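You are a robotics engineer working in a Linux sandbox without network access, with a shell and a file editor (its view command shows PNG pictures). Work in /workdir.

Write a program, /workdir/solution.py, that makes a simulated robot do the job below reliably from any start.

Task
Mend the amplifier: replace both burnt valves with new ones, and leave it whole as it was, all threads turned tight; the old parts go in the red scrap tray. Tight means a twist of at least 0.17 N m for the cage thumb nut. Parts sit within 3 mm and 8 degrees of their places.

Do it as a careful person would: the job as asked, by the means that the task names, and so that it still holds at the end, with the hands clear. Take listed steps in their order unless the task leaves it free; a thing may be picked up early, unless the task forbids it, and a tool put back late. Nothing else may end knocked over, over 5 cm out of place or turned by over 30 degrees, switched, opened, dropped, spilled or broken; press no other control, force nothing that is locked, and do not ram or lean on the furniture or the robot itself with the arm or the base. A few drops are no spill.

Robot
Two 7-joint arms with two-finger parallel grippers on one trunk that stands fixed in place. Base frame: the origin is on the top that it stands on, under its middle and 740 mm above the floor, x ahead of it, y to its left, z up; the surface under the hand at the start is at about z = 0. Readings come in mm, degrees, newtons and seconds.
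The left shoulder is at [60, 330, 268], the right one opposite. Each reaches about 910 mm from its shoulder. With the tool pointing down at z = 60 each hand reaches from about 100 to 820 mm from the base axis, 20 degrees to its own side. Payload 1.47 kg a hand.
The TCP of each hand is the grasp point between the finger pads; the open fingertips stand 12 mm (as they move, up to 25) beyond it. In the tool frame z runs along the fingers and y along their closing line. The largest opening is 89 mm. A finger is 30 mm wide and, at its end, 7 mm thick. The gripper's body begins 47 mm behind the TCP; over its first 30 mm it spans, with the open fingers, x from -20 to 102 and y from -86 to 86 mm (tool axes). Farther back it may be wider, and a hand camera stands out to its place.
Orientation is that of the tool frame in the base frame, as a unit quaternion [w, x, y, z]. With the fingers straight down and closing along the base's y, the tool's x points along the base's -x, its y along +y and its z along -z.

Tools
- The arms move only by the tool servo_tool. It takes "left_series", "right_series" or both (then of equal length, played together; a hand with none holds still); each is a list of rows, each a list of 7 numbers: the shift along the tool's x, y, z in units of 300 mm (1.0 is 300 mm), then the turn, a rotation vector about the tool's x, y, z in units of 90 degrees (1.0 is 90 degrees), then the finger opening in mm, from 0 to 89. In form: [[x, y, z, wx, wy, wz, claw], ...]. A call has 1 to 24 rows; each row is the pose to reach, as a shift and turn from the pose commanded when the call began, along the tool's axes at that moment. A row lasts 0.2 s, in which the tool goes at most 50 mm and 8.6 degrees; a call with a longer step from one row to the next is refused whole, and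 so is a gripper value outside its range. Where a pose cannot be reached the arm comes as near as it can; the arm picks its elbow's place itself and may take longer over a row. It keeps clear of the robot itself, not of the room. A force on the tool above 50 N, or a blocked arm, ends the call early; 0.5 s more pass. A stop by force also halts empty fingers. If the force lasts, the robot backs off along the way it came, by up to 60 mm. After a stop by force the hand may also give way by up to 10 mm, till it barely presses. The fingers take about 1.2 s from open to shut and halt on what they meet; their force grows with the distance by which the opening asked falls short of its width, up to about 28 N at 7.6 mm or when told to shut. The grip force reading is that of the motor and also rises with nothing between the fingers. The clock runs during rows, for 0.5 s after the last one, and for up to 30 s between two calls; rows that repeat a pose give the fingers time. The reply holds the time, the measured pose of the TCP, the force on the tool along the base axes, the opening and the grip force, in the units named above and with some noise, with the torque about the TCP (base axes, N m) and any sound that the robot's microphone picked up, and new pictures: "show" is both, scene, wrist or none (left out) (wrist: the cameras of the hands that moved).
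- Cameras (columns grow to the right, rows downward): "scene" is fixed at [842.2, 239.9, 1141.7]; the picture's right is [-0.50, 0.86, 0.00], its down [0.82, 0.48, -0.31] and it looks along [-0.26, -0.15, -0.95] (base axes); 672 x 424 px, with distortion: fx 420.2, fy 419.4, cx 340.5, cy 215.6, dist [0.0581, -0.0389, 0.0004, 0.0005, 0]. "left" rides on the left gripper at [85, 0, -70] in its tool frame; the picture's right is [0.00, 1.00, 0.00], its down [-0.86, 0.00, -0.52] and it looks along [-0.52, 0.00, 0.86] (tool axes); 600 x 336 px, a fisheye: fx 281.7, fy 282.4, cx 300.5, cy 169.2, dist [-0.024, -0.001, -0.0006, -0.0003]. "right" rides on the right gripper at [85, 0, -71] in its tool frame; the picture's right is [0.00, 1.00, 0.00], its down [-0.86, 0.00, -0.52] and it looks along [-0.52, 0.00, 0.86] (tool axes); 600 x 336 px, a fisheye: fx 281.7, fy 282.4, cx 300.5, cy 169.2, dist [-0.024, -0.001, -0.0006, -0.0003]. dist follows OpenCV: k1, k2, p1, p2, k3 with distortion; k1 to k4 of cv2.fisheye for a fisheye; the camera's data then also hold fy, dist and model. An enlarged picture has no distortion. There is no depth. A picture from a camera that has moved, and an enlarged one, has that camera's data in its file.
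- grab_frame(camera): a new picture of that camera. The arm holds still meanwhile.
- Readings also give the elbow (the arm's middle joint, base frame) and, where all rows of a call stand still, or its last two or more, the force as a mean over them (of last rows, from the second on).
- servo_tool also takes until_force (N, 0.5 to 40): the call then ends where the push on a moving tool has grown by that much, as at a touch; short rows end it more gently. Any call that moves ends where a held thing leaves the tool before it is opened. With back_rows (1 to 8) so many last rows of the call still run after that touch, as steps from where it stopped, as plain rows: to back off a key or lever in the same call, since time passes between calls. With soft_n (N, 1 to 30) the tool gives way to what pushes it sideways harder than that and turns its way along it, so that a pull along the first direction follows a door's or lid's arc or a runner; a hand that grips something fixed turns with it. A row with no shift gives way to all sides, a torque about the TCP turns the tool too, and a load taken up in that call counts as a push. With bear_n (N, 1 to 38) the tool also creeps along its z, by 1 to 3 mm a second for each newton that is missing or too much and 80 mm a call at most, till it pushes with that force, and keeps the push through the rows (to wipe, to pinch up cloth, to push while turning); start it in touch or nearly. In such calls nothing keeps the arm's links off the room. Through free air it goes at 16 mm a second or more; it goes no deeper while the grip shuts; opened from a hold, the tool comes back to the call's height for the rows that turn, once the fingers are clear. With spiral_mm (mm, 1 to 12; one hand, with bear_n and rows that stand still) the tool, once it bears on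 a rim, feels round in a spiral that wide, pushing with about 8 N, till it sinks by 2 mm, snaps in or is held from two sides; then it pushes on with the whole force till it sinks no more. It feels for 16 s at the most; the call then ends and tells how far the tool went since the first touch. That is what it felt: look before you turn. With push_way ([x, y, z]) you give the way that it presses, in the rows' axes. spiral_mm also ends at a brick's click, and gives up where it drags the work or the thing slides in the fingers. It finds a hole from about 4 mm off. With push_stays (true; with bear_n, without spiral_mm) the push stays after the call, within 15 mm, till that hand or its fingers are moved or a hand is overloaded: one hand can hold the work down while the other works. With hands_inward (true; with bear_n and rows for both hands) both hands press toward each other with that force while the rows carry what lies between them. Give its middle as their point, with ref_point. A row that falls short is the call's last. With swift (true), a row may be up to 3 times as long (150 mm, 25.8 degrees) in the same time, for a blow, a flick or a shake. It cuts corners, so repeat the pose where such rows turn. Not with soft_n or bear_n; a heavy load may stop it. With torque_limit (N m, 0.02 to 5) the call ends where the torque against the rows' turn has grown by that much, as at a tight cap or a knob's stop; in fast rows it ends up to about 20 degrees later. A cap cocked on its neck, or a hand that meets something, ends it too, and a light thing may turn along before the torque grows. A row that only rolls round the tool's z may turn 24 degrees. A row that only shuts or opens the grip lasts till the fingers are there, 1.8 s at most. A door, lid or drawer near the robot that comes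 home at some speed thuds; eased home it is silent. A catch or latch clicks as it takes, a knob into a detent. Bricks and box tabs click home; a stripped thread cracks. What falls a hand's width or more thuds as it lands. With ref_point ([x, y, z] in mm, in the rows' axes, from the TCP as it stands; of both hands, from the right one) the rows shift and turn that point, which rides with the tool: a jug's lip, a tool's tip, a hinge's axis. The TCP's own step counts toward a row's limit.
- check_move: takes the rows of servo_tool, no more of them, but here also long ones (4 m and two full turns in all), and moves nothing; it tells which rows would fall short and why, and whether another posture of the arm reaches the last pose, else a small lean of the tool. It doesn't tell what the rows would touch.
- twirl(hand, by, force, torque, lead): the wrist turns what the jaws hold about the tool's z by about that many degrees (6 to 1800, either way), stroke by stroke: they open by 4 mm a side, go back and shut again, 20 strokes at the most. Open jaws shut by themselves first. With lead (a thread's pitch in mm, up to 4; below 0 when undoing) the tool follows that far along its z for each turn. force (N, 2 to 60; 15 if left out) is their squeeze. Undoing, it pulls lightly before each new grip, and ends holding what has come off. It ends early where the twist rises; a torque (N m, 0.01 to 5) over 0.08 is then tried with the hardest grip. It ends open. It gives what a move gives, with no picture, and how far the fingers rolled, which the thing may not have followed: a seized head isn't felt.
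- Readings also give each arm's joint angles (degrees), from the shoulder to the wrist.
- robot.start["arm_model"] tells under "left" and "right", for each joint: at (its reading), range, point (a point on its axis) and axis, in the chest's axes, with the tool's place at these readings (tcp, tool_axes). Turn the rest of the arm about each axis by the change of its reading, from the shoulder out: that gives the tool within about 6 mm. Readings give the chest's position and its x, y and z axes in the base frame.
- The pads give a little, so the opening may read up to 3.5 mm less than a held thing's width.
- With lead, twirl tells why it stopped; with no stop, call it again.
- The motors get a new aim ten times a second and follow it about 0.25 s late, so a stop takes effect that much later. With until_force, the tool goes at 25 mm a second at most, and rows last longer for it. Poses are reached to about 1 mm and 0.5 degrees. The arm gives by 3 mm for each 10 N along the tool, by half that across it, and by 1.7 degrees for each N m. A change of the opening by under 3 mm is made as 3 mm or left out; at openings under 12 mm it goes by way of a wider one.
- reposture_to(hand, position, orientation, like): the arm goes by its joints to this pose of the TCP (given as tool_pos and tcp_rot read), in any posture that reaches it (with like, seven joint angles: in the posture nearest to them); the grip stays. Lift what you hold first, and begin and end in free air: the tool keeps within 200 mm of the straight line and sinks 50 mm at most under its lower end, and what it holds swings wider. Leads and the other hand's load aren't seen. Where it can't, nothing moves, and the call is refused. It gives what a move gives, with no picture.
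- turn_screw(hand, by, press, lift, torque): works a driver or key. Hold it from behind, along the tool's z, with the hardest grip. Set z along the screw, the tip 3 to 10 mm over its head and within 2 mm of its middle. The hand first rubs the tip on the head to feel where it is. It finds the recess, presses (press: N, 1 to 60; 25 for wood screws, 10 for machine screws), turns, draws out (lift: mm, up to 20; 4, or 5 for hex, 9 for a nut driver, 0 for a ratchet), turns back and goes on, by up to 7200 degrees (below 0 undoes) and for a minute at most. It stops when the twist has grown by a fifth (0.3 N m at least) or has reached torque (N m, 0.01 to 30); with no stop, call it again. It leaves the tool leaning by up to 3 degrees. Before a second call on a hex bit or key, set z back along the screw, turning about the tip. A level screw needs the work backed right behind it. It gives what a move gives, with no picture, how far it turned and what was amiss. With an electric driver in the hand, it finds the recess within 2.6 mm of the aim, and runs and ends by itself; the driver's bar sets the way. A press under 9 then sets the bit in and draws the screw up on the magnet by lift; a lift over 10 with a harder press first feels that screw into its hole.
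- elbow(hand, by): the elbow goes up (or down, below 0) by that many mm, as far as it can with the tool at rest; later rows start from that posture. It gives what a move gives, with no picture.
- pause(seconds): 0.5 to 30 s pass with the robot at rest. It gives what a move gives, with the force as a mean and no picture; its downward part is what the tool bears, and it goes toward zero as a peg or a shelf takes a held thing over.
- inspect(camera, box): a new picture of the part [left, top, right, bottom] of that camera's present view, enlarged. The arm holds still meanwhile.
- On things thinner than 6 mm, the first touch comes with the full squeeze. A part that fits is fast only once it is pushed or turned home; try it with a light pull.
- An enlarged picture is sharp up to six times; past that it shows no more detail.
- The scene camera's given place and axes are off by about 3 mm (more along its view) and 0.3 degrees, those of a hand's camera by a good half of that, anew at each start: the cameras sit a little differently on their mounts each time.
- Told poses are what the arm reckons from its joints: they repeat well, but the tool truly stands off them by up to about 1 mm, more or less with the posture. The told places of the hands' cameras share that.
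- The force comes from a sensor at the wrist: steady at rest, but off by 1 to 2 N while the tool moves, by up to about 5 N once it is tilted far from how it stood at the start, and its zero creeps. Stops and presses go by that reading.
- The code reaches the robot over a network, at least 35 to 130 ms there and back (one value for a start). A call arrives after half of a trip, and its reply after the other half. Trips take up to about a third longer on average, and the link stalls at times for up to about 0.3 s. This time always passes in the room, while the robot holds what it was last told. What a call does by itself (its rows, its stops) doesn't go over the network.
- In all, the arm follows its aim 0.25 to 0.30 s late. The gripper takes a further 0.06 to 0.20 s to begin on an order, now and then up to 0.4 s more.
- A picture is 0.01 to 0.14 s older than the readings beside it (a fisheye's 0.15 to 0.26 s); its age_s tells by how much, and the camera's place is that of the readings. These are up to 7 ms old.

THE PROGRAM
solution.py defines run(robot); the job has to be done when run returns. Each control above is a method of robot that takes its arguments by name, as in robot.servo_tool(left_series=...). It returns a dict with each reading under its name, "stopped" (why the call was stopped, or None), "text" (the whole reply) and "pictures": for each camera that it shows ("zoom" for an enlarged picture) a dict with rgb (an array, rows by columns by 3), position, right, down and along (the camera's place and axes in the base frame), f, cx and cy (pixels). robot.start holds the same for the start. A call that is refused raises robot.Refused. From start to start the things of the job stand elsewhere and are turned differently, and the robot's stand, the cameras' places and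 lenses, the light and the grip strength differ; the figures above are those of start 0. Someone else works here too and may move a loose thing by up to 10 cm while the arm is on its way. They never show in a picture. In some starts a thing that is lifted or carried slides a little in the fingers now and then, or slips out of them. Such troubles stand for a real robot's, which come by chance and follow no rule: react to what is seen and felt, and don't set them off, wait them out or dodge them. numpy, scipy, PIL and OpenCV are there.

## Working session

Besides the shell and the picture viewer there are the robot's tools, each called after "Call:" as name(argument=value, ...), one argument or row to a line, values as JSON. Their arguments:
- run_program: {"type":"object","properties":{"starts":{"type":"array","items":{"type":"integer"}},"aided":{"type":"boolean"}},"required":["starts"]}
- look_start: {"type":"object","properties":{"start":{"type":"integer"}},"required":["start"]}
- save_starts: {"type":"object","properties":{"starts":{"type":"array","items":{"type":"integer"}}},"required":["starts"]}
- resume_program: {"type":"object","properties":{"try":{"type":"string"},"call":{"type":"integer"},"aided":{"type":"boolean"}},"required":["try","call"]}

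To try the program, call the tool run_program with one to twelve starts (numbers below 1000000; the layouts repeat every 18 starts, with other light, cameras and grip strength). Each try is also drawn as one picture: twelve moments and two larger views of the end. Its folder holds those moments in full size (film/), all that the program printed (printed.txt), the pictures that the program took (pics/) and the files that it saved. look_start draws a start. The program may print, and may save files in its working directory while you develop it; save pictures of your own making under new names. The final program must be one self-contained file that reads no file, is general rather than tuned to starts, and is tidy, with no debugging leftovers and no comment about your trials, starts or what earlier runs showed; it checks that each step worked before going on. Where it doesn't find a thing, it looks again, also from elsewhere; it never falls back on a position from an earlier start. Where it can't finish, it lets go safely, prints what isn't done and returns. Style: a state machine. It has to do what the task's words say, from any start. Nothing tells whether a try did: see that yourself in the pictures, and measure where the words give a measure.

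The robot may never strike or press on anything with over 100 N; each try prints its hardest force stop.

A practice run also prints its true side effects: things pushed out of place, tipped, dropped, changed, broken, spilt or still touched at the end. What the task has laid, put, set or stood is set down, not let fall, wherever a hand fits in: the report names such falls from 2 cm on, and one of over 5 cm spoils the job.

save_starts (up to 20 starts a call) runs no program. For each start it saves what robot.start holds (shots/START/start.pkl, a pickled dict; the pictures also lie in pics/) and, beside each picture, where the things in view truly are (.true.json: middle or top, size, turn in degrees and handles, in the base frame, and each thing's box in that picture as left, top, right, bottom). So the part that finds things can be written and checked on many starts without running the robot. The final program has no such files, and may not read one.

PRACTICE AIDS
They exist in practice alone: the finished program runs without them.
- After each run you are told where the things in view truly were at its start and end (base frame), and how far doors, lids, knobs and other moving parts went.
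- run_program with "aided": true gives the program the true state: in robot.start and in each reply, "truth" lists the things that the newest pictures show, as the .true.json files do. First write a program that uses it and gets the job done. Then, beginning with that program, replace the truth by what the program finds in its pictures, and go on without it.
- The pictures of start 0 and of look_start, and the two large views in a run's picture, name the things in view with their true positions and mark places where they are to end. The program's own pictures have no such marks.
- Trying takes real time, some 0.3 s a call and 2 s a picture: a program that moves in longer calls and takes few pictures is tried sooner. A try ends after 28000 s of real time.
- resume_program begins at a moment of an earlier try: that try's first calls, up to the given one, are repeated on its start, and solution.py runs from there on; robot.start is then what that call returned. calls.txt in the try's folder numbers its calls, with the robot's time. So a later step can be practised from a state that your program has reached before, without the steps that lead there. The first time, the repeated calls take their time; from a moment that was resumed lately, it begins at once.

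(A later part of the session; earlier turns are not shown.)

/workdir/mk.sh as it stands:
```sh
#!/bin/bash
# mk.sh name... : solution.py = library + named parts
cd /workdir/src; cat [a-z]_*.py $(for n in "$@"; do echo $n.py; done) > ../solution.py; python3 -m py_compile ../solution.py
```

```bash
cd /workdir; ./mk.sh; wc solution.py; cat src/h_hand.py
```

```text
  2543  15114 125428 solution.py
# ---------------------------------------------------------------- a hand that knows the room

NUT_GRIP, CAGE_GRIP, VALVE_GRIP = 27.5, 85.0, 32.0
NUT_WIDTH, CAGE_WIDTH, GLASS_WIDTH, PAD_HALF = 24.8, 52.0, 28.8, 15.0
STRIPE_SIDES = (55, -55, 70, -70, 90, -90, 120, -120)
LOW_FLIGHT, ROLL, WIDE_GAPE, NARROW_GAPE = 110.0, 21.0, 46.0, 39.0
TIGHT, TIGHT_ENOUGH = 0.25, 0.215
ELBOW_UP = (0, -20, 0, 90, 0, 100, 0)
Entry = collections.namedtuple("Entry", "on_rim gone_in force spacing")
ENTRIES = {"valve": Entry(14, 10.8, 7, 1.5), "nut": Entry(11, 8.5, 6, 1.2), "cage": Entry(13, 7, 3, 1.8)}
PROBES = np.array(ring(0, 1, 0) + ring(-1, 6, 0) + ring(0, 1, 0) + ring(-2, 9, 0))


def from_above(pose, height, side):
    """The tool on a part's axis at that height, its camera turned by side from the part's x."""
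    return pose * Pose(EZ * height, pointing_down(side))


def by_the_edge(pose, reach):
    """The tool over a nut, with the pads reaching only so far past its middle along its x."""
    return from_above(pose.moved(pose.R[:, 0] * (reach - PAD_HALF)), NUT_GRIP, 180)


def nut_grips(nut):
    """Ways to take a loose nut from above: (cost, tool pose). By a wall the pads are set off and the tool leans."""
    footing, grips = nut * NUT_ON_RIM.inverse() if on_edge(nut) else nut, []
    for side, offset, lean in itertools.product(range(0, 360, 15), (0, 8, -8, 11, -11, 14, -14), (0, 8, -8, 16, -16)):
        tips = level(side) * offset + EZ * (NUT_GRIP - fingertip(NUT_WIDTH) + PAD_HALF * math.radians(abs(lean)))
        askew = abs(wrap(side, 180)) if on_edge(nut) else 0
        grips.append(((offset / 5) ** 2 + (lean / 6) ** 2 + askew / 15,
                      footing * Pose(tips, pointing_down(side, lean)).advanced(-fingertip(NUT_WIDTH))))
    return grips


def leans(pose):
    return angle_between(pose.R[:, 2], EZ) > 4


def rolled_for(hold):
    """The turn about a held valve's axis that brings the hand to the side of its x."""
    return flat_pose(0, 0, -heading(hold.R.T @ vec(0.3, 0, -1)))


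class Hand(Arm):
    """An arm that finds its way round the things, looks at them, takes them and lets them go."""

    def __init__(self, link, side, room):
        super().__init__(link, side)
        self.room, self.other, self.calibrations = room, None, 0
        self.home = Pose((420, 380 if side == "left" else -380, 360), pointing_down(0))
        self.home_joints = self.chain.solve(self.home, ELBOW_UP, upright=True)

    # ---- finding ways

    def outward(self, point):
        return heading(point - self.chain.shoulder)

    def span(self, point):
        return norm((point - self.chain.shoulder)[:2])

    def easiest(self, point, sides):
        """The camera's headings, those first that leave the wrist most room."""
        return sorted(sides, key=lambda side: abs(wrap(side - self.outward(point))))

    def skin(self, claw):
        if self.load:
            return np.vstack([gripper_points(self.load.width), self.load.points(self.load.hold)])
        return gripper_points(claw)

    def load_boxes(self):
        return [self.load.box(self.pose * self.load.hold)] if self.load else []

    def obstacles(self):
        """What the forearm, and what the upper arm, could run into."""
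        room = self.room
        return room.boxes_above(LOW_FLIGHT - 5), [leaflet_ridge(room.leaflet)] if room.leaflet else []

    def reaches(self, *poses):
        """Whether the tool gets from its home through these poses with the wrist off its stop."""
        start, joints, obstacles = self.home, self.home_joints, self.obstacles()
        for pose in poses:
            course = self.course(pose, start, joints, obstacles)
            if course is None or abs(course[1][6]) > self.chain.high[6] - 12:
                return False
            start, joints = pose, course[1]
        return True

    def is_clear(self, poses, skin):
        """Whether a way keeps off the things, the other arm and whatever else lies on the table."""
        poses = [a.toward(b, share) for a, b in zip(poses, poses[1:]) for share in (0, 0.33, 0.67)] + poses[-1:]
        world = np.array([pose(skin) for pose in poses])
        other = self.other.shape() + self.other.load_boxes()
        gaps = np.minimum(self.room.clearance(poses, skin), distance_to(other, world).min(1))
        heights = world[..., 2].min(1)
        gap, height = 22.0, LOW_FLIGHT
        for end in (0, -1):
            away = np.linalg.norm((world - world[end])[..., :2], axis=-1).max(1)
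            gap = np.minimum(gap, gaps[end] - 2 + 0.2 * away)
            height = np.minimum(height, heights[end] - 10 + np.maximum(0, away - 60))
        return bool(np.all((gaps >= gap) & (heights >= height)))

    def way_to(self, goal, skin):
        """The poses on a clear way to the goal, straight or over the things; or None."""
        obstacles = self.obstacles()
        for height in (0, 150, 200, 250, 300, 370):
            raised = [pose.moved(EZ * (height - pose.p[2])) for pose in (self.aim, goal) if pose.p[2] < height - 10]
            if height and not raised:
                continue
            poses, joints = [self.aim], self.joints
            for station in raised + [goal]:
                course = self.course(station, poses[-1], joints, obstacles)
                if course is None:
                    break
                poses, joints = poses + course[0] + course[0][-1:], course[1]
            else:
                if self.is_clear(poses, skin):
                    return poses
        return None

    # ---- moving

    def try_flight(self, goal, claw=None):
        """Goes to the goal through free air, slowly where it sinks low. Tells whether there was a way."""
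        claw = self.claw if claw is None or self.load else claw
        if max(self.aim.gap(goal)) < 0.5 and claw == self.claw:
            return True
        skin = self.skin(max(claw, self.claw))
        poses = self.way_to(goal, skin)
        if poses is None:
            return False
        rows = []
        for a, b in zip(poses, poses[1:] + poses[-1:]):
            sinks = b.p[2] < a.p[2] - 5 and b(skin)[:, 2].min() < LOW_FLIGHT - 10
            rows += self.line(a, b, claw, 16 if sinks else 50, 25)
        ending = self.upright_joints(goal)
        leg = 5 if ending is not None and self.arm_room(ending, self.obstacles())[1] < 45 else 24
        for first in range(0, len(rows), leg):
            self.check_free(self.play(rows[first:first + leg], swift=True))
            self.raise_elbow()
        if max(self.pose.gap(goal)) > 3:
            self.aim = self.pose
            self.move(goal, rest=1)
        return max(self.pose.gap(goal)) < 4

    def fly(self, goal, claw=None):
        if not (self.try_flight(goal, claw) or self.try_flight(self.home, claw) and self.try_flight(goal, claw)):
            raise Setback(f"the {self.side} hand finds no way to {goal.p.round()}")

    def upright_joints(self, pose):
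        return self.chain.solve(pose, np.r_[ELBOW_UP[:3], self.joints[3:]], upright=True)

    def raise_elbow(self):
        """Brings an elbow that has swung aside back on top, if the tool has room to sway meanwhile."""
        joints = self.joints
        if self.chain.swivel(joints) < 12 and abs(joints[2]) < 60:
            return
        upright = self.upright_joints(self.aim)
        if upright is None or abs(upright[6]) > self.chain.high[6] - 4:
            return
        sway = [self.chain.forward(between)[0] for between in np.linspace(joints, upright, 9)]
        if self.is_clear(sway, self.skin(self.claw)):
            self.check_free(self.reposture(upright))

    def go_home(self):
        if max(self.aim.gap(self.home)) > 3:
            self.fly(self.home, 89)

    def check_free(self, stopped):
        """Makes sure that a move has met nothing."""
        self.check_load()
        if not stopped and norm(self.force) > 15:
            self.go(self.pose)
            stopped = "it presses on something"
        if stopped:
            raise Setback(f"the {self.side} hand was stopped: {stopped}")

    def move(self, *poses, **options):
        """A straight move that is to meet nothing."""
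        self.check_free(self.go(*poses, **options))

    def feel(self, goal, force, step=5.0):
        """A slow straight move. Tells whether it met something."""
        stopped = self.go(goal, step=step, until_force=force)
        self.check_load()
        return bool(stopped)

    def push_down(self, limit, lowest, idle_twist=None):
        """Pushes down in short steps to a snap, that force or that height, trimming out the arm's sideways give.

        Given the twist that the wrist reads in free air, it also turns the way that a key leads the load."""
        line, snaps = self.pose, self.link.snaps
        for _ in range(14):
            here, force = self.pose, self.force
            if self.link.snaps > snaps or force[2] > limit or here.p[2] < lowest:
                break
            if idle_twist is not None:
                line = Pose(line.p, turn(EZ, np.clip(30 * (self.torque[2] - idle_twist), -2, 2)) @ line.R)
            trim = (line.p - here.p + 0.15 * force) * (1, 1, 0)
            if self.go(Pose(self.aim.p + trim - 3.5 * EZ, line.R @ here.R.T @ self.aim.R), rest=1):
                break
        self.go(Pose((*line.p[:2], self.pose.p[2]), line.R), step=5)
        self.check_load()

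    def line_up(self, goal):
        """Goes to the goal exactly."""
        self.move(goal, step=25)
        self.settle(goal)

    def wind_up(self, direction):
        """Rolls the wrist to the end from which it can turn furthest that way, and returns how far that is."""
        back, forth = self.roll_room()
        self.play(self.rolls(self.aim, (back + 6) if direction > 0 else (forth - 6), self.claw))
        return direction * (forth - back - 12)

    def wrench(self):
        """Rolls on slowly while the wrist has room. Tells whether the nut bears a tight twist, or thrice halts one."""
        halts = 0
        for _ in range(6):
            start, twist, room = self.aim, -self.torque[2], self.roll_room()[1] - 8
            if twist >= TIGHT_ENOUGH or halts == 3 or room < 15:
                break
            growth = float(np.clip(TIGHT - twist, 0.12, 0.32))
            stopped = self.play(self.rolls(start, min(room, 70), self.claw, twist=5), torque_limit=growth)
            halts += bool(stopped) and twist + growth >= TIGHT_ENOUGH and start.gap(self.aim)[1] < 10
        return halts == 3 or -self.torque[2] >= TIGHT_ENOUGH

    def draw_back(self, distance):
        """Backs off along the tool's axis, or straight up where that way is barred."""
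        back = self.aim.advanced(-distance)
        if not self.course(back, self.aim, self.joints) or self.feel(back, 20 if self.load else 6, 10):
            self.feel(self.aim.moved(EZ * distance), 20, 10)

    def withdraw(self):
        """Draws back from whatever the fingers are close to."""
        self.grip(self.claw if self.load else max(self.claw, min(89, self.opening + 8)), rest=1)
        near = self.room.amplifier and self.room.clearance([self.aim], self.skin(self.claw))[0] < 25
        if near or norm(self.aim.p - self.other.aim.p) < 200:
            self.draw_back(60)
        self.check_load()

    # ---- looking

    def try_look(self, point, radius, distance, side=None, slant=18.0):
        """A close-up of the point from about that side, with the tool leaning outward if it is far; or None."""
        outward = self.outward(point)
        side = outward if side is None else side
        for further, swing, lean in itertools.product((0, 70), (0, 35, -35, 70, -70), (0, 15, 30)):
            axes = turn(level(outward - 90), lean) @ pointing_down(side + swing)
            goal = self.camera.vantage(point, axes, distance + further, slant)
            if self.room.clearance([goal], self.skin(89))[0] > 12 and self.try_flight(goal, 89):
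                view = self.camera.close_up(point, radius)
                view.screens += self.load_boxes() + self.other.load_boxes()
                return view
        return None

    def look(self, point, radius, distance, side=None, slant=18.0):
        view = self.try_look(point, radius, distance, side, slant)
        if view is None:
            raise Setback(f"the {self.side} camera gets no view of {point.round()}")
        return view

    def look_round(self, point, radius, distance, swings=(70, -70)):
        """Close-ups from those of several sides that the hand gets to."""
        views = [self.try_look(point, radius, distance, self.outward(point) + swing, 16) for swing in swings]
        return [view for view in views if view]

    def calibrate(self, outline, pose, height, radius, distance):
        """Finds how far the camera sits off its told place, and returns the views that this took."""
        point, side = pose(EZ * height), self.outward(pose.p) + (0, 40, -40)[self.calibrations % 3]
        self.calibrations += 1
        views = [self.look(point, radius, distance, side + swing, slant)
                 for swing, slant in ((-90, 32), (90, 32), (90, 6))]
        error = mount_error(views, outline, pose, height)
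        if error is None:
            raise Setback(f"the {self.side} camera's views do not agree")
        self.camera.error = error
        return [view.placed(view.pose.moved(view.tool.R @ error)) for view in views]

    def sight(self, part, pose, slack):
        """The part's pose as the camera sees it from here, or None if it is not about there."""
        outline, middle, radius = LOOKS[part.kind]
        view = self.camera.close_up(pose(EZ * middle), radius + 4)
        screens = self.room.boxes(part) if part.kind == "valve" else ()
        fit = fit_outline([view], outline, pose, slack, screens)
        return fit.pose if fit.support > 0.45 else None

    def has_in_view(self, part):
        rim = part.pose(ring(9, 8, LOOKS[part.kind][1]))
        return not hidden_by(self.room.boxes(part), (self.pose * self.camera.mount).p, rim).any()

    def see_loose(self, part, near, swings=(70, -70)):
        """The pose of a part that lies about at that place of a floor, from close views; or None."""
        room = self.room
        outline, middle, radius = LOOKS[part.kind]
        views = self.look_round(near(EZ * max(middle, 18)), radius + 47, 230, swings)
        if not views:
            return None
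        floor, screens = near.p[2], room.boxes(part)
        if part.kind == "nut":
            return fit_loose_nut(views, near, screens)
        if part.kind == "cage":
            as_before = flat_pose(*near.p[:2], part.pose.yaw + wrap(near.yaw - part.pose.yaw, 180))
            fit = fit_outline(views, outline, as_before, [8, 8, 0, 0, 0, 6])
            return fit.pose if fit.support > 0.55 else None
        base = Plan(views, near.p, 40, 2.0, room.part_boxes(part)).locate(base_pattern(floor), [0])[0][1].p + EZ * floor
        pose = fit_loose_valve(views, base, screens)
        if pose is None and norm(base - near.p) > 10:
            pose = fit_loose_valve(views, near.p, screens)
        if pose is None or looks_burnt(views, pose) != (part in room.burnt):
            return None
        if abs(pose.R[2, 2]) > 0.15:
            return pose
        return flat_pose(*pose(EZ * VALVE_BASE)[:2], heading(pose.R[:, 2])) * resting_valve(-2, floor)

    def see_seated(self, part, seat):
        """The pose of a part that sits on that seat or a little above it, from close views; or None."""
        outline, middle, radius = LOOKS[part.kind]
        views, raised = self.look_round(seat(EZ * (middle + 5)), radius + 15, 200), seat.moved(EZ * 5)
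        if not views:
            return None
        if part.kind != "valve":
            fit = fit_outline(views, outline, raised, [2, 2, 7, 0, 0, 0])
            return fit.pose if fit.support > 0.45 else None
        screens, merits = self.room.boxes_above(seat.p[2] + 15, part), {}
        for way, lean in [(0, 0)] + [(way, 10) for way in range(0, 360, 45)]:
            guess = raised * Pose(-EZ * VALVE_TOP, turn(level(way), lean)).advanced(VALVE_TOP)
            fit = fit_outline(views, outline, guess, [2.5, 2.5, 7, 4, 4, 0], screens)
            merits[fit.support - lean / 100] = fit.pose
        return merits[max(merits)] if max(merits) > 0.45 else None

    def circle(self, pose, screens, slack):
        """Looks at a valve from over its top at three rolls; returns its pose, x toward its stripe, or None."""
        back, forth = self.roll_room()
        way, views = math.copysign(120, back + forth), []
        for roll in ((back + forth) / 2 - way, way, way):
            rows = self.rolls(self.aim, roll, self.claw)
            self.play(rows + rows[-1:] * 2)
            views.append(self.camera.close_up(pose.p, 52))
        fit = fit_outline(views, valve_outline, pose, slack, screens)
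        pose, clarity = stripe_turned(views, fit.pose, screens)
        return pose if fit.support > 0.4 and clarity > 0.12 else None

    def see_load(self):
        """Measures how the load sits between the fingers, which keep it in their middle plane."""
        part = self.load
        outline, middle, radius = LOOKS[part.kind]
        pivot = part.hold(EZ * middle) * (1, 0, 1)
        axes = axes_from(part.hold.R[:, 2] * (1, 0, 1), part.hold.R[:, 0] * (1, part.kind != "cage", 1))
        held = Pose(pivot, axes).advanced(-middle)
        view = self.camera.close_up(self.pose(pivot), radius)
        view.screens = self.finger_boxes()
        merits = {}
        for shift, tilt in ((2, 3), (6, 12), (12, 25)):
            if max(merits, default=0) < 0.58:
                fit = fit_outline([view], outline, view.tool * held, [shift, 1.5, shift, 0, tilt, 0],
                                  frame=view.tool * Pose(pivot, np.eye(3)))
                merits[fit.support - norm(fit.pose(EZ * middle) - view.tool(pivot)) / 150] = fit.pose
        self.check_load()
        if max(merits) < 0.42:
            raise Setback(f"the {part.name} is not seen as it should sit in the {self.side} hand")
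        part.hold = view.tool.inverse() * merits[max(merits)]

    # ---- choosing grips and places

    def top_grip(self, valve, pose):
        """A grip on a valve's top, and the socket that the hand can plug it into with that grip, if there is one."""
        room, skin = self.room, gripper_points(GLASS_WIDTH + 12)
        sockets = sorted(room.free_seats(valve), key=lambda socket: -self.span((room.amplifier * socket).p))
        for lean, side, socket in itertools.product((0, 14), STRIPE_SIDES, sockets):
            grip = Pose(EZ * VALVE_GRIP, pointing_down(side, lean))
            seated = room.amplifier * socket * grip
            if (room.clearance([seated, pose * grip], skin, valve).min() > 3
                    and self.reaches(seated.moved(EZ * 125), seated) and self.reaches(pose * grip)):
                return pose * grip, socket
        for side in self.easiest(pose.p, pose.yaw + np.arange(0, 360, 30)):
            tool = from_above(pose, VALVE_GRIP, side - pose.yaw)
            if room.clearance([tool], skin, valve)[0] > 3 and self.reaches(tool):
                return tool, None
        raise Setback(f"the {self.side} hand has no grip on the {valve.name}")

    def upright_grip(self, part):
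        """The handiest clear grip from above on a loose nut or cage: (tool, gape), or None."""
        room, pose, is_cage = self.room, part.pose, part.kind == "cage"
        grips = [(0.0, from_above(pose, CAGE_GRIP, side)) for side in (0, 180)] if is_cage else nut_grips(pose)
        ways, ranks = [(tool.moved(EZ * 7), tool.advanced(-50)) for _, tool in grips], []
        for extra, spare in ((0.0, 20), (2.0, 9)):
            gape = (CAGE_WIDTH if is_cage else NUT_WIDTH) + spare
            gaps = np.min([room.clearance(tools, gripper_points(gape), part) for tools in zip(*ways)], 0)
            ranks += [(cost + extra + abs(wrap(tool.yaw - self.outward(pose.p))) / 90, k, gape)
                      for k, ((cost, tool), gap) in enumerate(zip(grips, gaps)) if gap > 4]
        for _, k, gape in sorted(ranks)[:100]:
            tool = grips[k][1]
            onward = [(room.amplifier * part.seat * pose.inverse() * tool).moved(EZ * 115)] if is_cage else []
            if self.reaches(tool) and self.reaches(*onward):
                return tool, gape
        return None

    def lying_grip(self, valve, pose, uses, gape):
        """The best grip of one of these uses on a valve that lies or leans: (tool, width, gape), or None."""
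        grips = [grip for grip in valve_grips(pose) if grip[1] in uses]
        if not grips or self.span(pose.p) > 780:
            return None
        gaps = np.min([self.room.clearance([grip[2].advanced(-back) for grip in grips], gripper_points(gape), valve)
                       for back in (0, 12, 50)], 0)
        ranks = sorted((grip[0] - min(gap, 4) / 2, k) for k, (grip, gap) in enumerate(zip(grips, gaps))
                       if gap >= 1.5 + min(valve.misses, 2))
        for _, k in ranks[:60]:
            if self.reaches(grips[k][2].advanced(-60), grips[k][2]):
                return (*grips[k][2:], gape)
        return None

    def rolling_stroke(self, valve, uses):
        """How shut fingertips on top of a valve roll it toward where it can be taken so: (tool, way), or None."""
        pose, room, skin = valve.pose, self.room, gripper_points(12)
        if abs(pose.R[2, 2]) > 0.15 or self.span(pose.p) > 780:
            return None
        for distance, sign in itertools.product((15, 30, 45), (1, -1)):
            way = sign * unit(np.cross(EZ, pose.R[:, 2]))
            track = np.array([pose(EZ * z) + way * gone for z in (-30, -10, 10, 35) for gone in (10, distance)])
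            if (distance_to(room.boxes(valve), track).min() < 13
                    or not self.lying_grip(valve, pose.moved(way * distance), uses, WIDE_GAPE)):
                continue
            sides = self.easiest(pose.p, (heading(way), heading(-way)))
            for side, lean, (along, radius) in itertools.product(sides, (0, 10), ((11, 14.4), (VALVE_BASE, 16))):
                touch = pose(EZ * along) + EZ * radius - way * ROLL / 2
                tool = Pose(touch, pointing_down(side, lean)).advanced(-fingertip(12))
                ends = [tool, tool.moved(way * 2 * ROLL)]
                if room.clearance(ends, skin, valve).min() > 5 and self.reaches(tool.moved(EZ * 40), *ends):
                    return tool, way
        return None

    def toppling_hold(self):
        """The table's place in the tool's frame at which to let go of a nut that is held on edge.

        Held by its rim it hangs aslant and falls flat; held by its faces it can only be stood on its rim again."""
        nut = self.load
        skin = np.vstack([self.skin(self.claw), gripper_points(nut.width + 14)])
        places = [Pose(nut.hold(EZ * NUT_HEIGHT / 2), axes_from(nut.hold.R[:, 0], EX) @ turn(EY, slant))
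                  for slant in ((42, -42) if nut.width > 20 else (0,))]
        depths = [place.inverse()(skin)[:, 2].min() for place in places]
        return places[np.argmax(depths)].advanced(max(depths) - 2)

    def parkings(self, part, hold, reserved=()):
        """Bare places for a nut or the cage, handy to the left hand and reached with that hold, the best first."""
        room, options, left = self.room, [], self if self.side == "left" else self.other
        (length, _), (width, _), _ = EXTENTS[part.kind]
        cells = room.floor_cells[::2, ::2].reshape(-1, 3)
        floor_room = room.floor_room(reserved)
        cells = cells[floor_room(cells) > width + 10]
        costs = [norm(cell - room.amplifier.p) / 100 + max(0, 280 - norm(cell - room.block.p)) / 30
                 + max(0, self.span(cell) - 600, 3 * (left.span(cell) - 640)) / 30 for cell in cells]
        for yaw in range(0, 360, 15):
            spine = np.outer(np.linspace(-1, 1, 7) * (length - 0.6 * width), level(yaw))
            spares = floor_room(cells[:, None] + spine).min(1) - width
            side = yaw + hold.inverse().yaw
            options += [(cost - min(spare, 40) / 8 + abs(wrap(side - self.outward(cell))) / 120, *cell[:2], yaw)
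                        for cell, cost, spare in zip(cells, costs, spares) if spare > 10]
        skin = gripper_points(2 * width + 24)
        for _, x, y, yaw in sorted(options):
            tool = flat_pose(x, y, yaw) * hold.inverse()
            if (room.clearance([tool.moved(EZ * 15), tool.moved(EZ * 60)], skin).min() > 14
                    and self.reaches(tool.moved(EZ * 90), tool)):
                yield flat_pose(x, y, yaw)

    # ---- taking and letting go

    def check_load(self):
        part = self.load
        if part and self.opening < part.width - 6:
            part.state, part.pose, self.load = "missing", self.pose * part.hold, None
            raise Setback(f"the {part.name} has slipped out of the {self.side} hand")

    def close_on(self, part, tool, width, leeway=3.5):
        """Comes in along the tool's axis and shuts on the part."""
        depth, gape = (tool.p - self.aim.p) @ tool.R[:, 2], self.claw
        self.line_up(tool.advanced(-depth))
        before = self.aim
        if self.feel(before.advanced(depth), 5):
            short = (tool.p - self.pose.p) @ tool.R[:, 2]
            if short > 2.5:
                self.go(before)
                raise Setback(f"the {self.side} fingers met something {short:.0f} mm short of the {part.name}")
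        self.settle(tool)
        found = self.grip(max(12, width - 14) if width > 20 else 0)
        if abs(found - width) > leeway:
            self.grip(gape)
            self.go(before)
            raise Setback(f"the {self.side} fingers shut to {found:.0f} mm on the {part.name}")

    def carry(self, part, pose):
        """Notes that the part between the fingers, which has that pose, now goes with the hand."""
        if part.state == "loose":
            self.room.vacate(part, pose)
        part.state, part.rise, part.width, part.hold = "held", 0.0, self.opening, self.pose.inverse() * pose
        self.load, part.rolls = part, 0

    def take(self, part, pose, tool, width, leeway=3.5):
        self.close_on(part, tool, width, leeway)
        self.carry(part, pose)

    def take_over(self, part, pose, tool, width):
        """Takes the other hand's load; that hand opens and draws back."""
        giver = self.other
        self.take(part, pose, tool, width)
        giver.load = None
        giver.grip(giver.opening + 23)
        giver.move(giver.aim.advanced(-65), step=25)
        self.check_load()

    def draw_out(self, distance, step):
        """Lifts the load slowly out of its seat, and leaves it there if it does not come."""
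        start = self.aim
        stopped = self.go(start.moved(EZ * distance), step=step)
        self.check_load()
        if stopped or self.force[2] < -7:
            name = self.load.name
            self.feel(start, 8)
            self.let_go("missing", 60, 12)
            raise Setback(f"the {name} does not come out")

    def let_go(self, state, back, gape=14):
        """Opens and draws back along the tool's axis."""
        part, self.load = self.load, None
        part.state, part.pose = state, self.pose * part.hold
        self.grip(part.width + gape)
        self.draw_back(back)

    def set_down(self, tool, state):
        """Lowers the load until it rests, with the tool about there, and lets go."""
        self.fly(tool.moved(EZ * 30))
        self.move(tool.moved(EZ * 16), step=8)
        touched = self.feel(tool.moved(-EZ * 12), 2.5)
        if not touched or self.pose.p[2] > tool.p[2] + 12:
            self.move(tool.moved(EZ * 30))
            raise Setback(f"the {self.load.name} does not come to rest where it should")
        self.let_go(state, 45)

    def lay_down(self, options, floor, state, suits=lambda x, y, yaw: True):
        """Lays the held valve on a floor, at the best suitable (cost, x, y, heading of its top) within reach."""
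        valve, room = self.load, self.room
        rolled, skin = rolled_for(valve.hold), gripper_points(valve.width + 14)
        slopes = (28, 36, 45) if abs(valve.hold.R[2, 2]) > 0.8 else (-2, 15, 28)
        options = sorted((cost + slope / 10, x, y, yaw, slope) for cost, x, y, yaw in options for slope in slopes)
        for _, x, y, yaw, slope in options[:3000]:
            tool = flat_pose(x, y, yaw) * resting_valve(slope, floor) * rolled * valve.hold.inverse()
            way = [tool.moved(EZ * 3), tool.moved(EZ * 30), *(tool.advanced(-back) for back in (15, 30, 45))]
            if (room.clearance(way, skin).min() > 4 and room.clearance(way, skin[skin[:, 2] < -60]).min() > 12
                    and self.reaches(tool.moved(EZ * 100), tool, tool.advanced(-45)) and suits(x, y, yaw)
                    and self.try_flight(tool.moved(EZ * 30))):
                self.set_down(tool, state)
                valve.pose = flat_pose(x, y, yaw) * resting_valve(-2, floor)
                return
        raise Setback(f"there is no place to lay the {valve.name}")

    def lower_onto(self, seat):
        """Lowers the load onto its seat, and close round about while it stays on the rim. Tells whether it went in.

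        A load that meets the rim early has slid down between the fingers."""
        part, entry = self.load, ENTRIES[self.load.kind]
        for offset in PROBES * entry.spacing:
            self.line_up((seat * part.hold.inverse()).moved(offset + EZ * (entry.on_rim + 5)))
            self.feel(self.aim.moved(-EZ * (entry.on_rim + 9)), entry.force, 2.5)
            height = self.height_over(seat)
            if height < entry.gone_in:
                return True
            part.hold = part.hold.advanced(min(0, entry.on_rim - height))
        return False

    def height_over(self, seat):
        return (self.pose * self.load.hold).p[2] - seat.p[2]
```

```bash
cd /workdir; sed -n 1,380p src/i_job.py
```

```text
# ---------------------------------------------------------------- the job

PITCH, SNUG = 1.0, 0.13
SHUT, NUT_SHUT, NUT_GAPE = 2.0, NUT_WIDTH - 14, NUT_WIDTH + 8
PASSING, FIRM = ("passing",), ("passing", "firm")
HANDOVERS = {giver: Pose((500, -130 * way, 270), axes_from(level(80 * way) + 0.84 * EZ, EZ) @ turn(EZ, 15 * way))
             for giver, way in (("right", 1), ("left", -1))}
TURNOVER, FINGER_GAP = Pose((500, -60, 280), axes_from(EY + EZ, EZ) @ turn(EX, -35)), 2.5
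LAST_RESORTS = {"give_up": "lower_loads", "lower_loads": "finish", "finish": "report"}


class Job:
    """The state machine: each state does one step, checks it and names the next state.

    A state that fails raises a Setback, which leads through recover and survey back to choose."""

    def __init__(self, robot):
        self.link, self.room = Link(robot), Room()
        hands = {side: Hand(self.link, side, self.room) for side in HANDS}
        self.left, self.right = self.hands = tuple(hands.values())
        self.left.other, self.right.other = self.right, self.left
        for side, hand in hands.items():
            hand.camera = Camera(self.link, side, hands)
        self.scene = Camera(self.link, "scene", hands)
        self.first_views = [self.scene.lens, self.left.camera.lens, self.right.camera.lens]
        self.hand = self.part = self.socket = self.purpose = self.grip = self.stroke = None
        self.measured = False
        self.visits, self.setbacks = collections.Counter(), collections.Counter()

    def step(self, state):
        self.visits[state] += 1
        try:
            return getattr(self, state)()
        except (Setback, self.link.robot.Refused, np.linalg.LinAlgError) as setback:
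            print(f"{state}: {setback}")
            self.setbacks[state] += 1
            hopeless = self.setbacks[state] >= 6 or sum(self.setbacks.values()) >= 20
            return LAST_RESORTS.get(state, "give_up" if hopeless else "recover")

    def nearest(self, point):
        return sorted(self.hands, key=lambda hand: hand.span(point))

    # ---- deciding

    def choose(self):
        room, cage = self.room, [self.room.cage]
        if self.visits["choose"] > 150:
            return "give_up"
        for self.hand in self.hands:
            if self.hand.load:
                self.part = self.hand.load
                return "use_load"
        steps = [(room.nuts + cage + room.burnt, "missing", "search_seats"),
                 (room.nuts, "stray", "fetch_part"), (room.nuts, "fitted", "undo_nut"), (cage, "fitted", "lift_cage"),
                 (room.burnt, "loose", "fetch_lying"), (room.burnt, "fitted", "pull_valve"),
                 (room.new, "started", "press_valve"), (room.new, "missing", "search_seats"),
                 (room.new, "standing", "fetch_standing"), (room.new, "loose", "fetch_lying"),
                 (cage, "loose", "fetch_part"), (room.nuts, "started", "tighten_nut"),
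                 (room.nuts, "loose", "fetch_part")]
        for parts, state, step in steps:
            for self.part in parts:
                if self.part.state == state:
                    return step if self.measured or state == "missing" else "measure"
        return "finish"

    def use_load(self):
        room, part = self.room, self.part
        if part in room.burnt:
            return "scrap" if self.hand is self.left else "set_aside"
        if part in room.new:
            return "measure" if self.purpose == "plug" and not self.measured else self.purpose
        if self.hand is self.right:
            return "take_nut_back" if self.purpose == "turn_over" else "park"
        if on_edge(part.hold) or any(other.state != "mended" for other in room.new + [room.cage] if other is not part):
            return "park"
        if part is room.cage:
            return "fit_cage" if self.measured else "park"
        return "fit_nut" if self.measured else "measure"

    # ---- looking over the table

    def survey(self):
        room, known = self.room, self.room.amplifier
        views, self.first_views = self.first_views, []
        for side in (90, 0, -90):
            self.left.go_home()
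            self.right.go_home()
            views.append(self.right.look(vec(580, -240, 0), 900, 480, -side))
            self.right.go_home()
            views += [self.left.look(point, 900, 480, side) for point in (vec(560, 100, 0), vec(600, 420, 0))]
            views.append(self.scene.whole())
            if room.furnish(views):
                break
        else:
            raise Setback("the amplifier, the tray and the valve block are not all in sight")
        if known and np.all(np.less(known.gap(room.amplifier), (9, 3))):
            room.amplifier = known
        room.map_floor(views)
        return "choose"

    def measure(self):
        """Fixes the amplifier's pose by its two posts."""
        hand, room, places = self.left, self.room, []
        self.right.go_home()
        for seat in room.posts:
            nut = next((nut for nut in room.nuts if nut.seat is seat and nut.state in ON_SEAT), None)
            outline = nut_outline if nut else stud_outline if room.cage.state in ON_SEAT else post_outline
            pose, height = (room.where(nut), NUT_HEIGHT) if nut else (room.amplifier * seat, STUD_TOP - CAGE_TOP)
            if hand.camera.error.any():
                swings = ((45, -45), (100, 10), (-10, -100))[self.setbacks["measure"] % 3]
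                views = [hand.look(pose(EZ * height), 32, 170, hand.outward(pose.p) + swing, 16) for swing in swings]
            else:
                views = hand.calibrate(outline, pose, height, 32, 155)
            fit = fit_outline(views, outline, seek_outline(views, outline, pose, 16, 0, 0.8), [2, 2, 0, 0, 0, 0])
            if fit.support < 0.45:
                raise Setback("a post of the amplifier is not where it was")
            places.append(fit.pose.p)
        if abs(norm((places[0] - places[1])[:2]) - 2 * POST_X) > 1.5:
            raise Setback("the amplifier's posts do not match")
        room.amplifier = flat_pose(*np.mean(places, 0)[:2], heading(places[0] - places[1]))
        self.measured = True
        return "choose"

    def check_seat(self):
        """Looks whether the part that was just fitted sits right down."""
        hand, part = self.hand, self.part
        seat = self.room.where(part)
        pose = hand.sight(part, seat, [0.7, 0.7, 5, 0, 0, 0])
        if pose is None or abs(pose.p[2] - seat.p[2]) > 3:
            pose = hand.see_seated(part, seat)
        if pose is None:
            part.state, part.pose = "missing", seat
        elif pose.p[2] - seat.p[2] > 3 or leans(pose):
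            self.reopen(part.seat, pose)
        else:
            return "choose"
        raise Setback(f"the {part.name} does not sit in its place")

    def reopen(self, seat, pose):
        """Notes that the part is on that seat with that pose, and has to come off it."""
        part = self.part
        part.state = "standing" if part in self.room.new else "fitted"
        part.seat, part.pose, part.rise = seat, pose, max(0.0, pose.p[2] - seat.p[2])

    # ---- searching for a missing part

    def pick_out(self, parts, places):
        """Looks closely at the likely places in turn, for parts of one sort. Tells whether all were found."""
        room, parts, looks = self.room, list(parts), 0
        swings = ((70, -70), (110, -20), (20, -110))[self.part.misses % 3]
        for near in places:
            if not parts or looks >= 6:
                break
            if distance_to(room.part_boxes(), near(EZ * 10)[None])[0] < 8:
                continue
            part, looks = parts[0], looks + 1
            hand = self.left if part.kind != "valve" and self.left.span(near.p) < 700 else self.nearest(near.p)[0]
            if hand is self.right and not hand.camera.error.any():
                self.see_block()
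            hand.other.go_home()
            pose = hand.see_loose(part, near, swings)
            if pose:
                scrapped, stray = part in room.burnt and room.in_tray(pose.p), part.kind == "nut" and near.p[2] > 0
                part.state, part.pose = "scrapped" if scrapped else "stray" if stray else "loose", pose
                parts.pop(0)
        return not parts

    def search_seats(self):
        room, part = self.room, self.part
        for seat in room.free_seats(part) if part.pose else ():
            place = room.amplifier * seat
            if norm((place.p - part.pose.p)[:2]) < 35:
                hand = self.nearest(place.p)[0] if part in room.new else self.left
                hand.other.go_home()
                pose = hand.see_seated(part, place)
                if pose:
                    self.reopen(seat, pose)
                    return "choose"
        by_block = part in room.new and (part.pose is None or norm(part.pose.p - room.block.p) < 170)
        return "search_block" if by_block else "search_near"

    def search_near(self):
        part = self.part
        centre = part.pose.p * (1, 1, 0)
        hand = self.nearest(centre)[0]
        hand.other.go_home()
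        views = hand.look_round(centre, 260, 400, (80, -80))
        if views and self.pick_out([part], self.room.likely_places(part.kind, views, centre, 220)):
            return "choose"
        return "search_block" if part in self.room.new else "search_table"

    def see_block(self):
        """Looks at the valve block anew, and returns a wide view of it and some close ones."""
        hand, room = self.right, self.room
        self.left.go_home()
        wide = hand.look(room.block.p, 300, 400, 100)
        fit = fit_outline([wide], block_outline, room.block, [8, 8, 0, 0, 0, 5], fine=1.0)
        if fit.support < 0.4:
            raise Setback("the valve block is not where it was")
        if hand.camera.error.any():
            side = hand.outward(fit.pose.p)
            views = [hand.look(fit.pose(EZ * 30), 130, 240, side + swing, 22) for swing in (90, -90)]
        else:
            views = hand.calibrate(block_outline, fit.pose, BLOCK_HEIGHT, 130, 240)
        room.block = fit_outline(views, block_outline, fit.pose, [4, 4, 0, 0, 0, 2]).pose
        return wide, views

    def search_block(self):
        """Looks for the new valves in the block's holes, then round about it."""
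        room, (wide, views) = self.room, self.see_block()
        for valve in room.new:
            if valve.state == "standing" and valve.pose.p[2] < SEATED_HEIGHT - 10:
                valve.state = "missing"
        wanted = [valve for valve in room.new if valve.state == "missing"]
        for x in both(HOLE_X):
            hole = room.block * flat_pose(x, 0, 0, STANDING_HEIGHT)
            fit = fit_outline(views, valve_outline, hole, [2, 2, 0, 3, 3, 0], block_boxes(room.block))
            if wanted and fit.support > 0.45:
                valve = wanted.pop(0)
                valve.state, valve.pose = "standing", fit.pose
        if not wanted or self.pick_out(wanted, room.likely_places("valve", [wide] + views, room.block.p, 260)):
            return "choose"
        self.part = next(valve for valve in wanted if valve.state == "missing")
        return "search_table"

    def search_table(self):
        room, part = self.room, self.part
        centres = [vec(x, y, 0) for x in (340, 620) for y in (-380, -120, 140, 400)]
        for centre in sorted(centres, key=lambda centre: norm(centre - (part.pose or room.block).p)):
            hand = self.nearest(centre)[0]
            hand.other.go_home()
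            views = hand.look_round(centre, 260, 400, (80, -80))
            if views and self.pick_out([part], room.likely_places(part.kind, views, centre, 180)[:3]):
                return "choose"
        if part in room.burnt and part.misses:
            part.state = "lost"
        raise Setback(f"the {part.name} is not found")

    def find_again(self):
        """Looks where a valve that was just moved has come to rest."""
        valve = self.part
        valve.state, base = "missing", valve.pose(EZ * VALVE_BASE)
        self.pick_out([valve], [flat_pose(base[0], base[1], 0, self.room.floor_under(base))])
        return "choose"

    # ---- nuts and cage

    def grasp_nut(self, direction):
        """Shuts on a nut that is on its post, with the wrist ready for a stroke that way."""
        hand, nut = self.left, self.part
        pose = self.room.where(nut)
        self.right.go_home()
        hand.fly(from_above(pose, NUT_GRIP + 45, hand.outward(pose.p) - pose.yaw), 36)
        pose = hand.sight(nut, pose, [4, 4, 0, 0, 0, 0])
        if pose is None:
            raise Setback("the thumb nut is not where it was")
        self.hand, self.stroke = hand, hand.wind_up(direction)
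        hand.close_on(nut, from_above(pose, NUT_GRIP, hand.aim.yaw - pose.yaw), NUT_WIDTH)

    def undo_nut(self):
        """Turns the nut stroke by stroke, until a light pull lifts it."""
        hand, nut = self.left, self.part
        self.grasp_nut(-1)
        lead = PITCH * self.stroke / 360
        for _ in range(12):
            rows = [(hand.aim, NUT_SHUT)] + hand.rolls(hand.aim, self.stroke, NUT_SHUT, lead)
            end, pull = rows[-1][0], bool(nut.rise > 4.2)
            nut.rise -= lead
            stopped = hand.play(rows + [(end.advanced(-3), NUT_SHUT)] * 3 * pull, swift=True)
            if stopped or abs(hand.opening - NUT_WIDTH) > 3:
                nut.state, nut.pose = "missing", self.room.where(nut)
                raise Setback("the fingers have lost the thumb nut")
            if pull and hand.force[2] > -2.5:
                hand.carry(nut, hand.pose * from_above(flat_pose(0, 0, 0), NUT_GRIP, 0).inverse())
                hand.draw_out(20, 5)
                return "choose"
            hand.play([(end, NUT_SHUT)] * pull + [(end, NUT_GAPE)] + hand.rolls(end, -self.stroke, NUT_GAPE))
        nut.state, nut.pose = "missing", self.room.amplifier * nut.seat
        raise Setback("the thumb nut does not come off")

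    def lift_cage(self):
        hand, cage = self.left, self.part
        pose = self.room.where(cage)
        side = hand.easiest(pose.p, (pose.yaw, pose.yaw + 180))[0] - pose.yaw
        self.right.go_home()
        hand.fly(from_above(pose, CAGE_GRIP + 60, side), 75)
        pose = hand.sight(cage, pose, [4, 4, 0, 0, 0, 3])
        if pose is None:
            raise Setback("the cage is not where it was")
        hand.take(cage, pose, from_above(pose, CAGE_GRIP, side), CAGE_WIDTH)
        hand.draw_out(18, 5)
        hand.move(hand.aim.advanced(-100), step=20)
        return "choose"

    def park(self):
        """Sets a nut or the cage on bare table. A nut leaves the cage its place, and is laid flat if it is on edge."""
        hand, room, part, reserved = self.hand, self.room, self.part, []
        topples = on_edge(part.hold)
        if not topples:
            hand.see_load()
        if part is not room.cage and room.cage.state == "fitted":
            hold = from_above(flat_pose(0, 0, 0), CAGE_GRIP, 0).inverse()
            reserved = [cage_box(place) for place in itertools.islice(self.left.parkings(room.cage, hold), 1)]
        hold = hand.toppling_hold() if topples else part.hold
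        for place in itertools.islice(hand.parkings(part, hold, reserved), 80):
            tool = place * hold.inverse()
            if hand.try_flight(tool.moved(EZ * 30)):
                break
        else:
            hand.go_home()
            raise Setback(f"there is no room on the table for the {part.name}")
        if topples:
            hand.move(tool, step=6)
            hand.let_go("missing", 45)
        else:
            hand.set_down(tool, "loose")
            part.pose = flat_pose(*part.pose.p[:2], part.pose.yaw)
        return "choose"

    def fetch_part(self):
        """Decides how to take a loose nut or the cage; the right hand helps with a nut that the left cannot get at."""
        part, self.purpose = self.part, None
        for self.hand in self.hands if part.kind == "nut" else [self.left]:
            self.grip = self.hand.upright_grip(part)
            if self.grip:
                return "lift_part"
        if part.state != "stray":
            raise Setback(f"the {part.name} lies where no hand can take it")
        part.state = "loose"
        return "choose"

    def lift_part(self):
        hand, part, (tool, gape) = self.hand, self.part, self.grip
        if part is self.room.cage:
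            slack, width, leeway = [4, 4, 0, 0, 0, 3], CAGE_WIDTH, 3.5
        elif on_edge(part.pose):
            slack, width, leeway = [0, 3, 3, 5, 0, 0], (NUT_WIDTH + NUT_HEIGHT) / 2, 10
        else:
            slack, width, leeway = [4, 4, 0, 0, 0, 0], NUT_WIDTH, 3.5
        hand.other.go_home()
        hand.fly(tool.advanced(-50), gape)
        pose = hand.sight(part, part.pose, slack) if hand.has_in_view(part) else part.pose
        if pose is None:
            part.state = "missing"
            return "choose"
        hand.take(part, pose, pose * part.pose.inverse() * tool, width, leeway)
        hand.move(hand.aim.advanced(-40), step=15)
        return "choose"

    def fit_cage(self):
        hand, room, cage = self.left, self.room, self.part
        seat = room.amplifier * cage.seat
        self.right.go_home()
        hand.fly((seat * cage.hold.inverse()).moved(EZ * 122))
        hand.see_load()
        tool = seat * cage.hold.inverse()
        hand.move(tool.moved(EZ * 122))
        if hand.feel(tool.moved(EZ * 22), 5) or not hand.lower_onto(seat):
            hand.move(tool.moved(EZ * 122), step=15)
            raise Setback("the cage does not go onto its posts")
        hand.let_go("mended", 60, 20)
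        return "check_seat"

    def fit_nut(self):
        hand, room, nut = self.left, self.room, self.part
        nut.seat = room.free_seats(nut)[0]
        seat = room.amplifier * nut.seat
        hand.fly(from_above(seat, NUT_GRIP + 48, hand.outward(seat.p) - seat.yaw))
        self.stroke = hand.wind_up(1)
        hand.grip(hand.claw, rest=1)
        hand.see_load()
        fit = fit_outline([hand.camera.close_up(seat(EZ * 6), 14)], stud_outline, seat, [2.5, 2.5, 0, 0, 0, 0])
        if fit.support < 0.4:
            raise Setback("the post is not where it was")
        went_in = hand.lower_onto(Pose(fit.pose.p, turn(EZ, (hand.aim * nut.hold).yaw)))
        rise, held = hand.height_over(seat), nut.hold.inverse()
        if not went_in or rise <= 2 and self.visits["take_nut_edge"] >= 6:
            hand.move(hand.aim.advanced(-30))
            raise Setback("the thumb nut does not find its thread")
        if rise <= 2:
```

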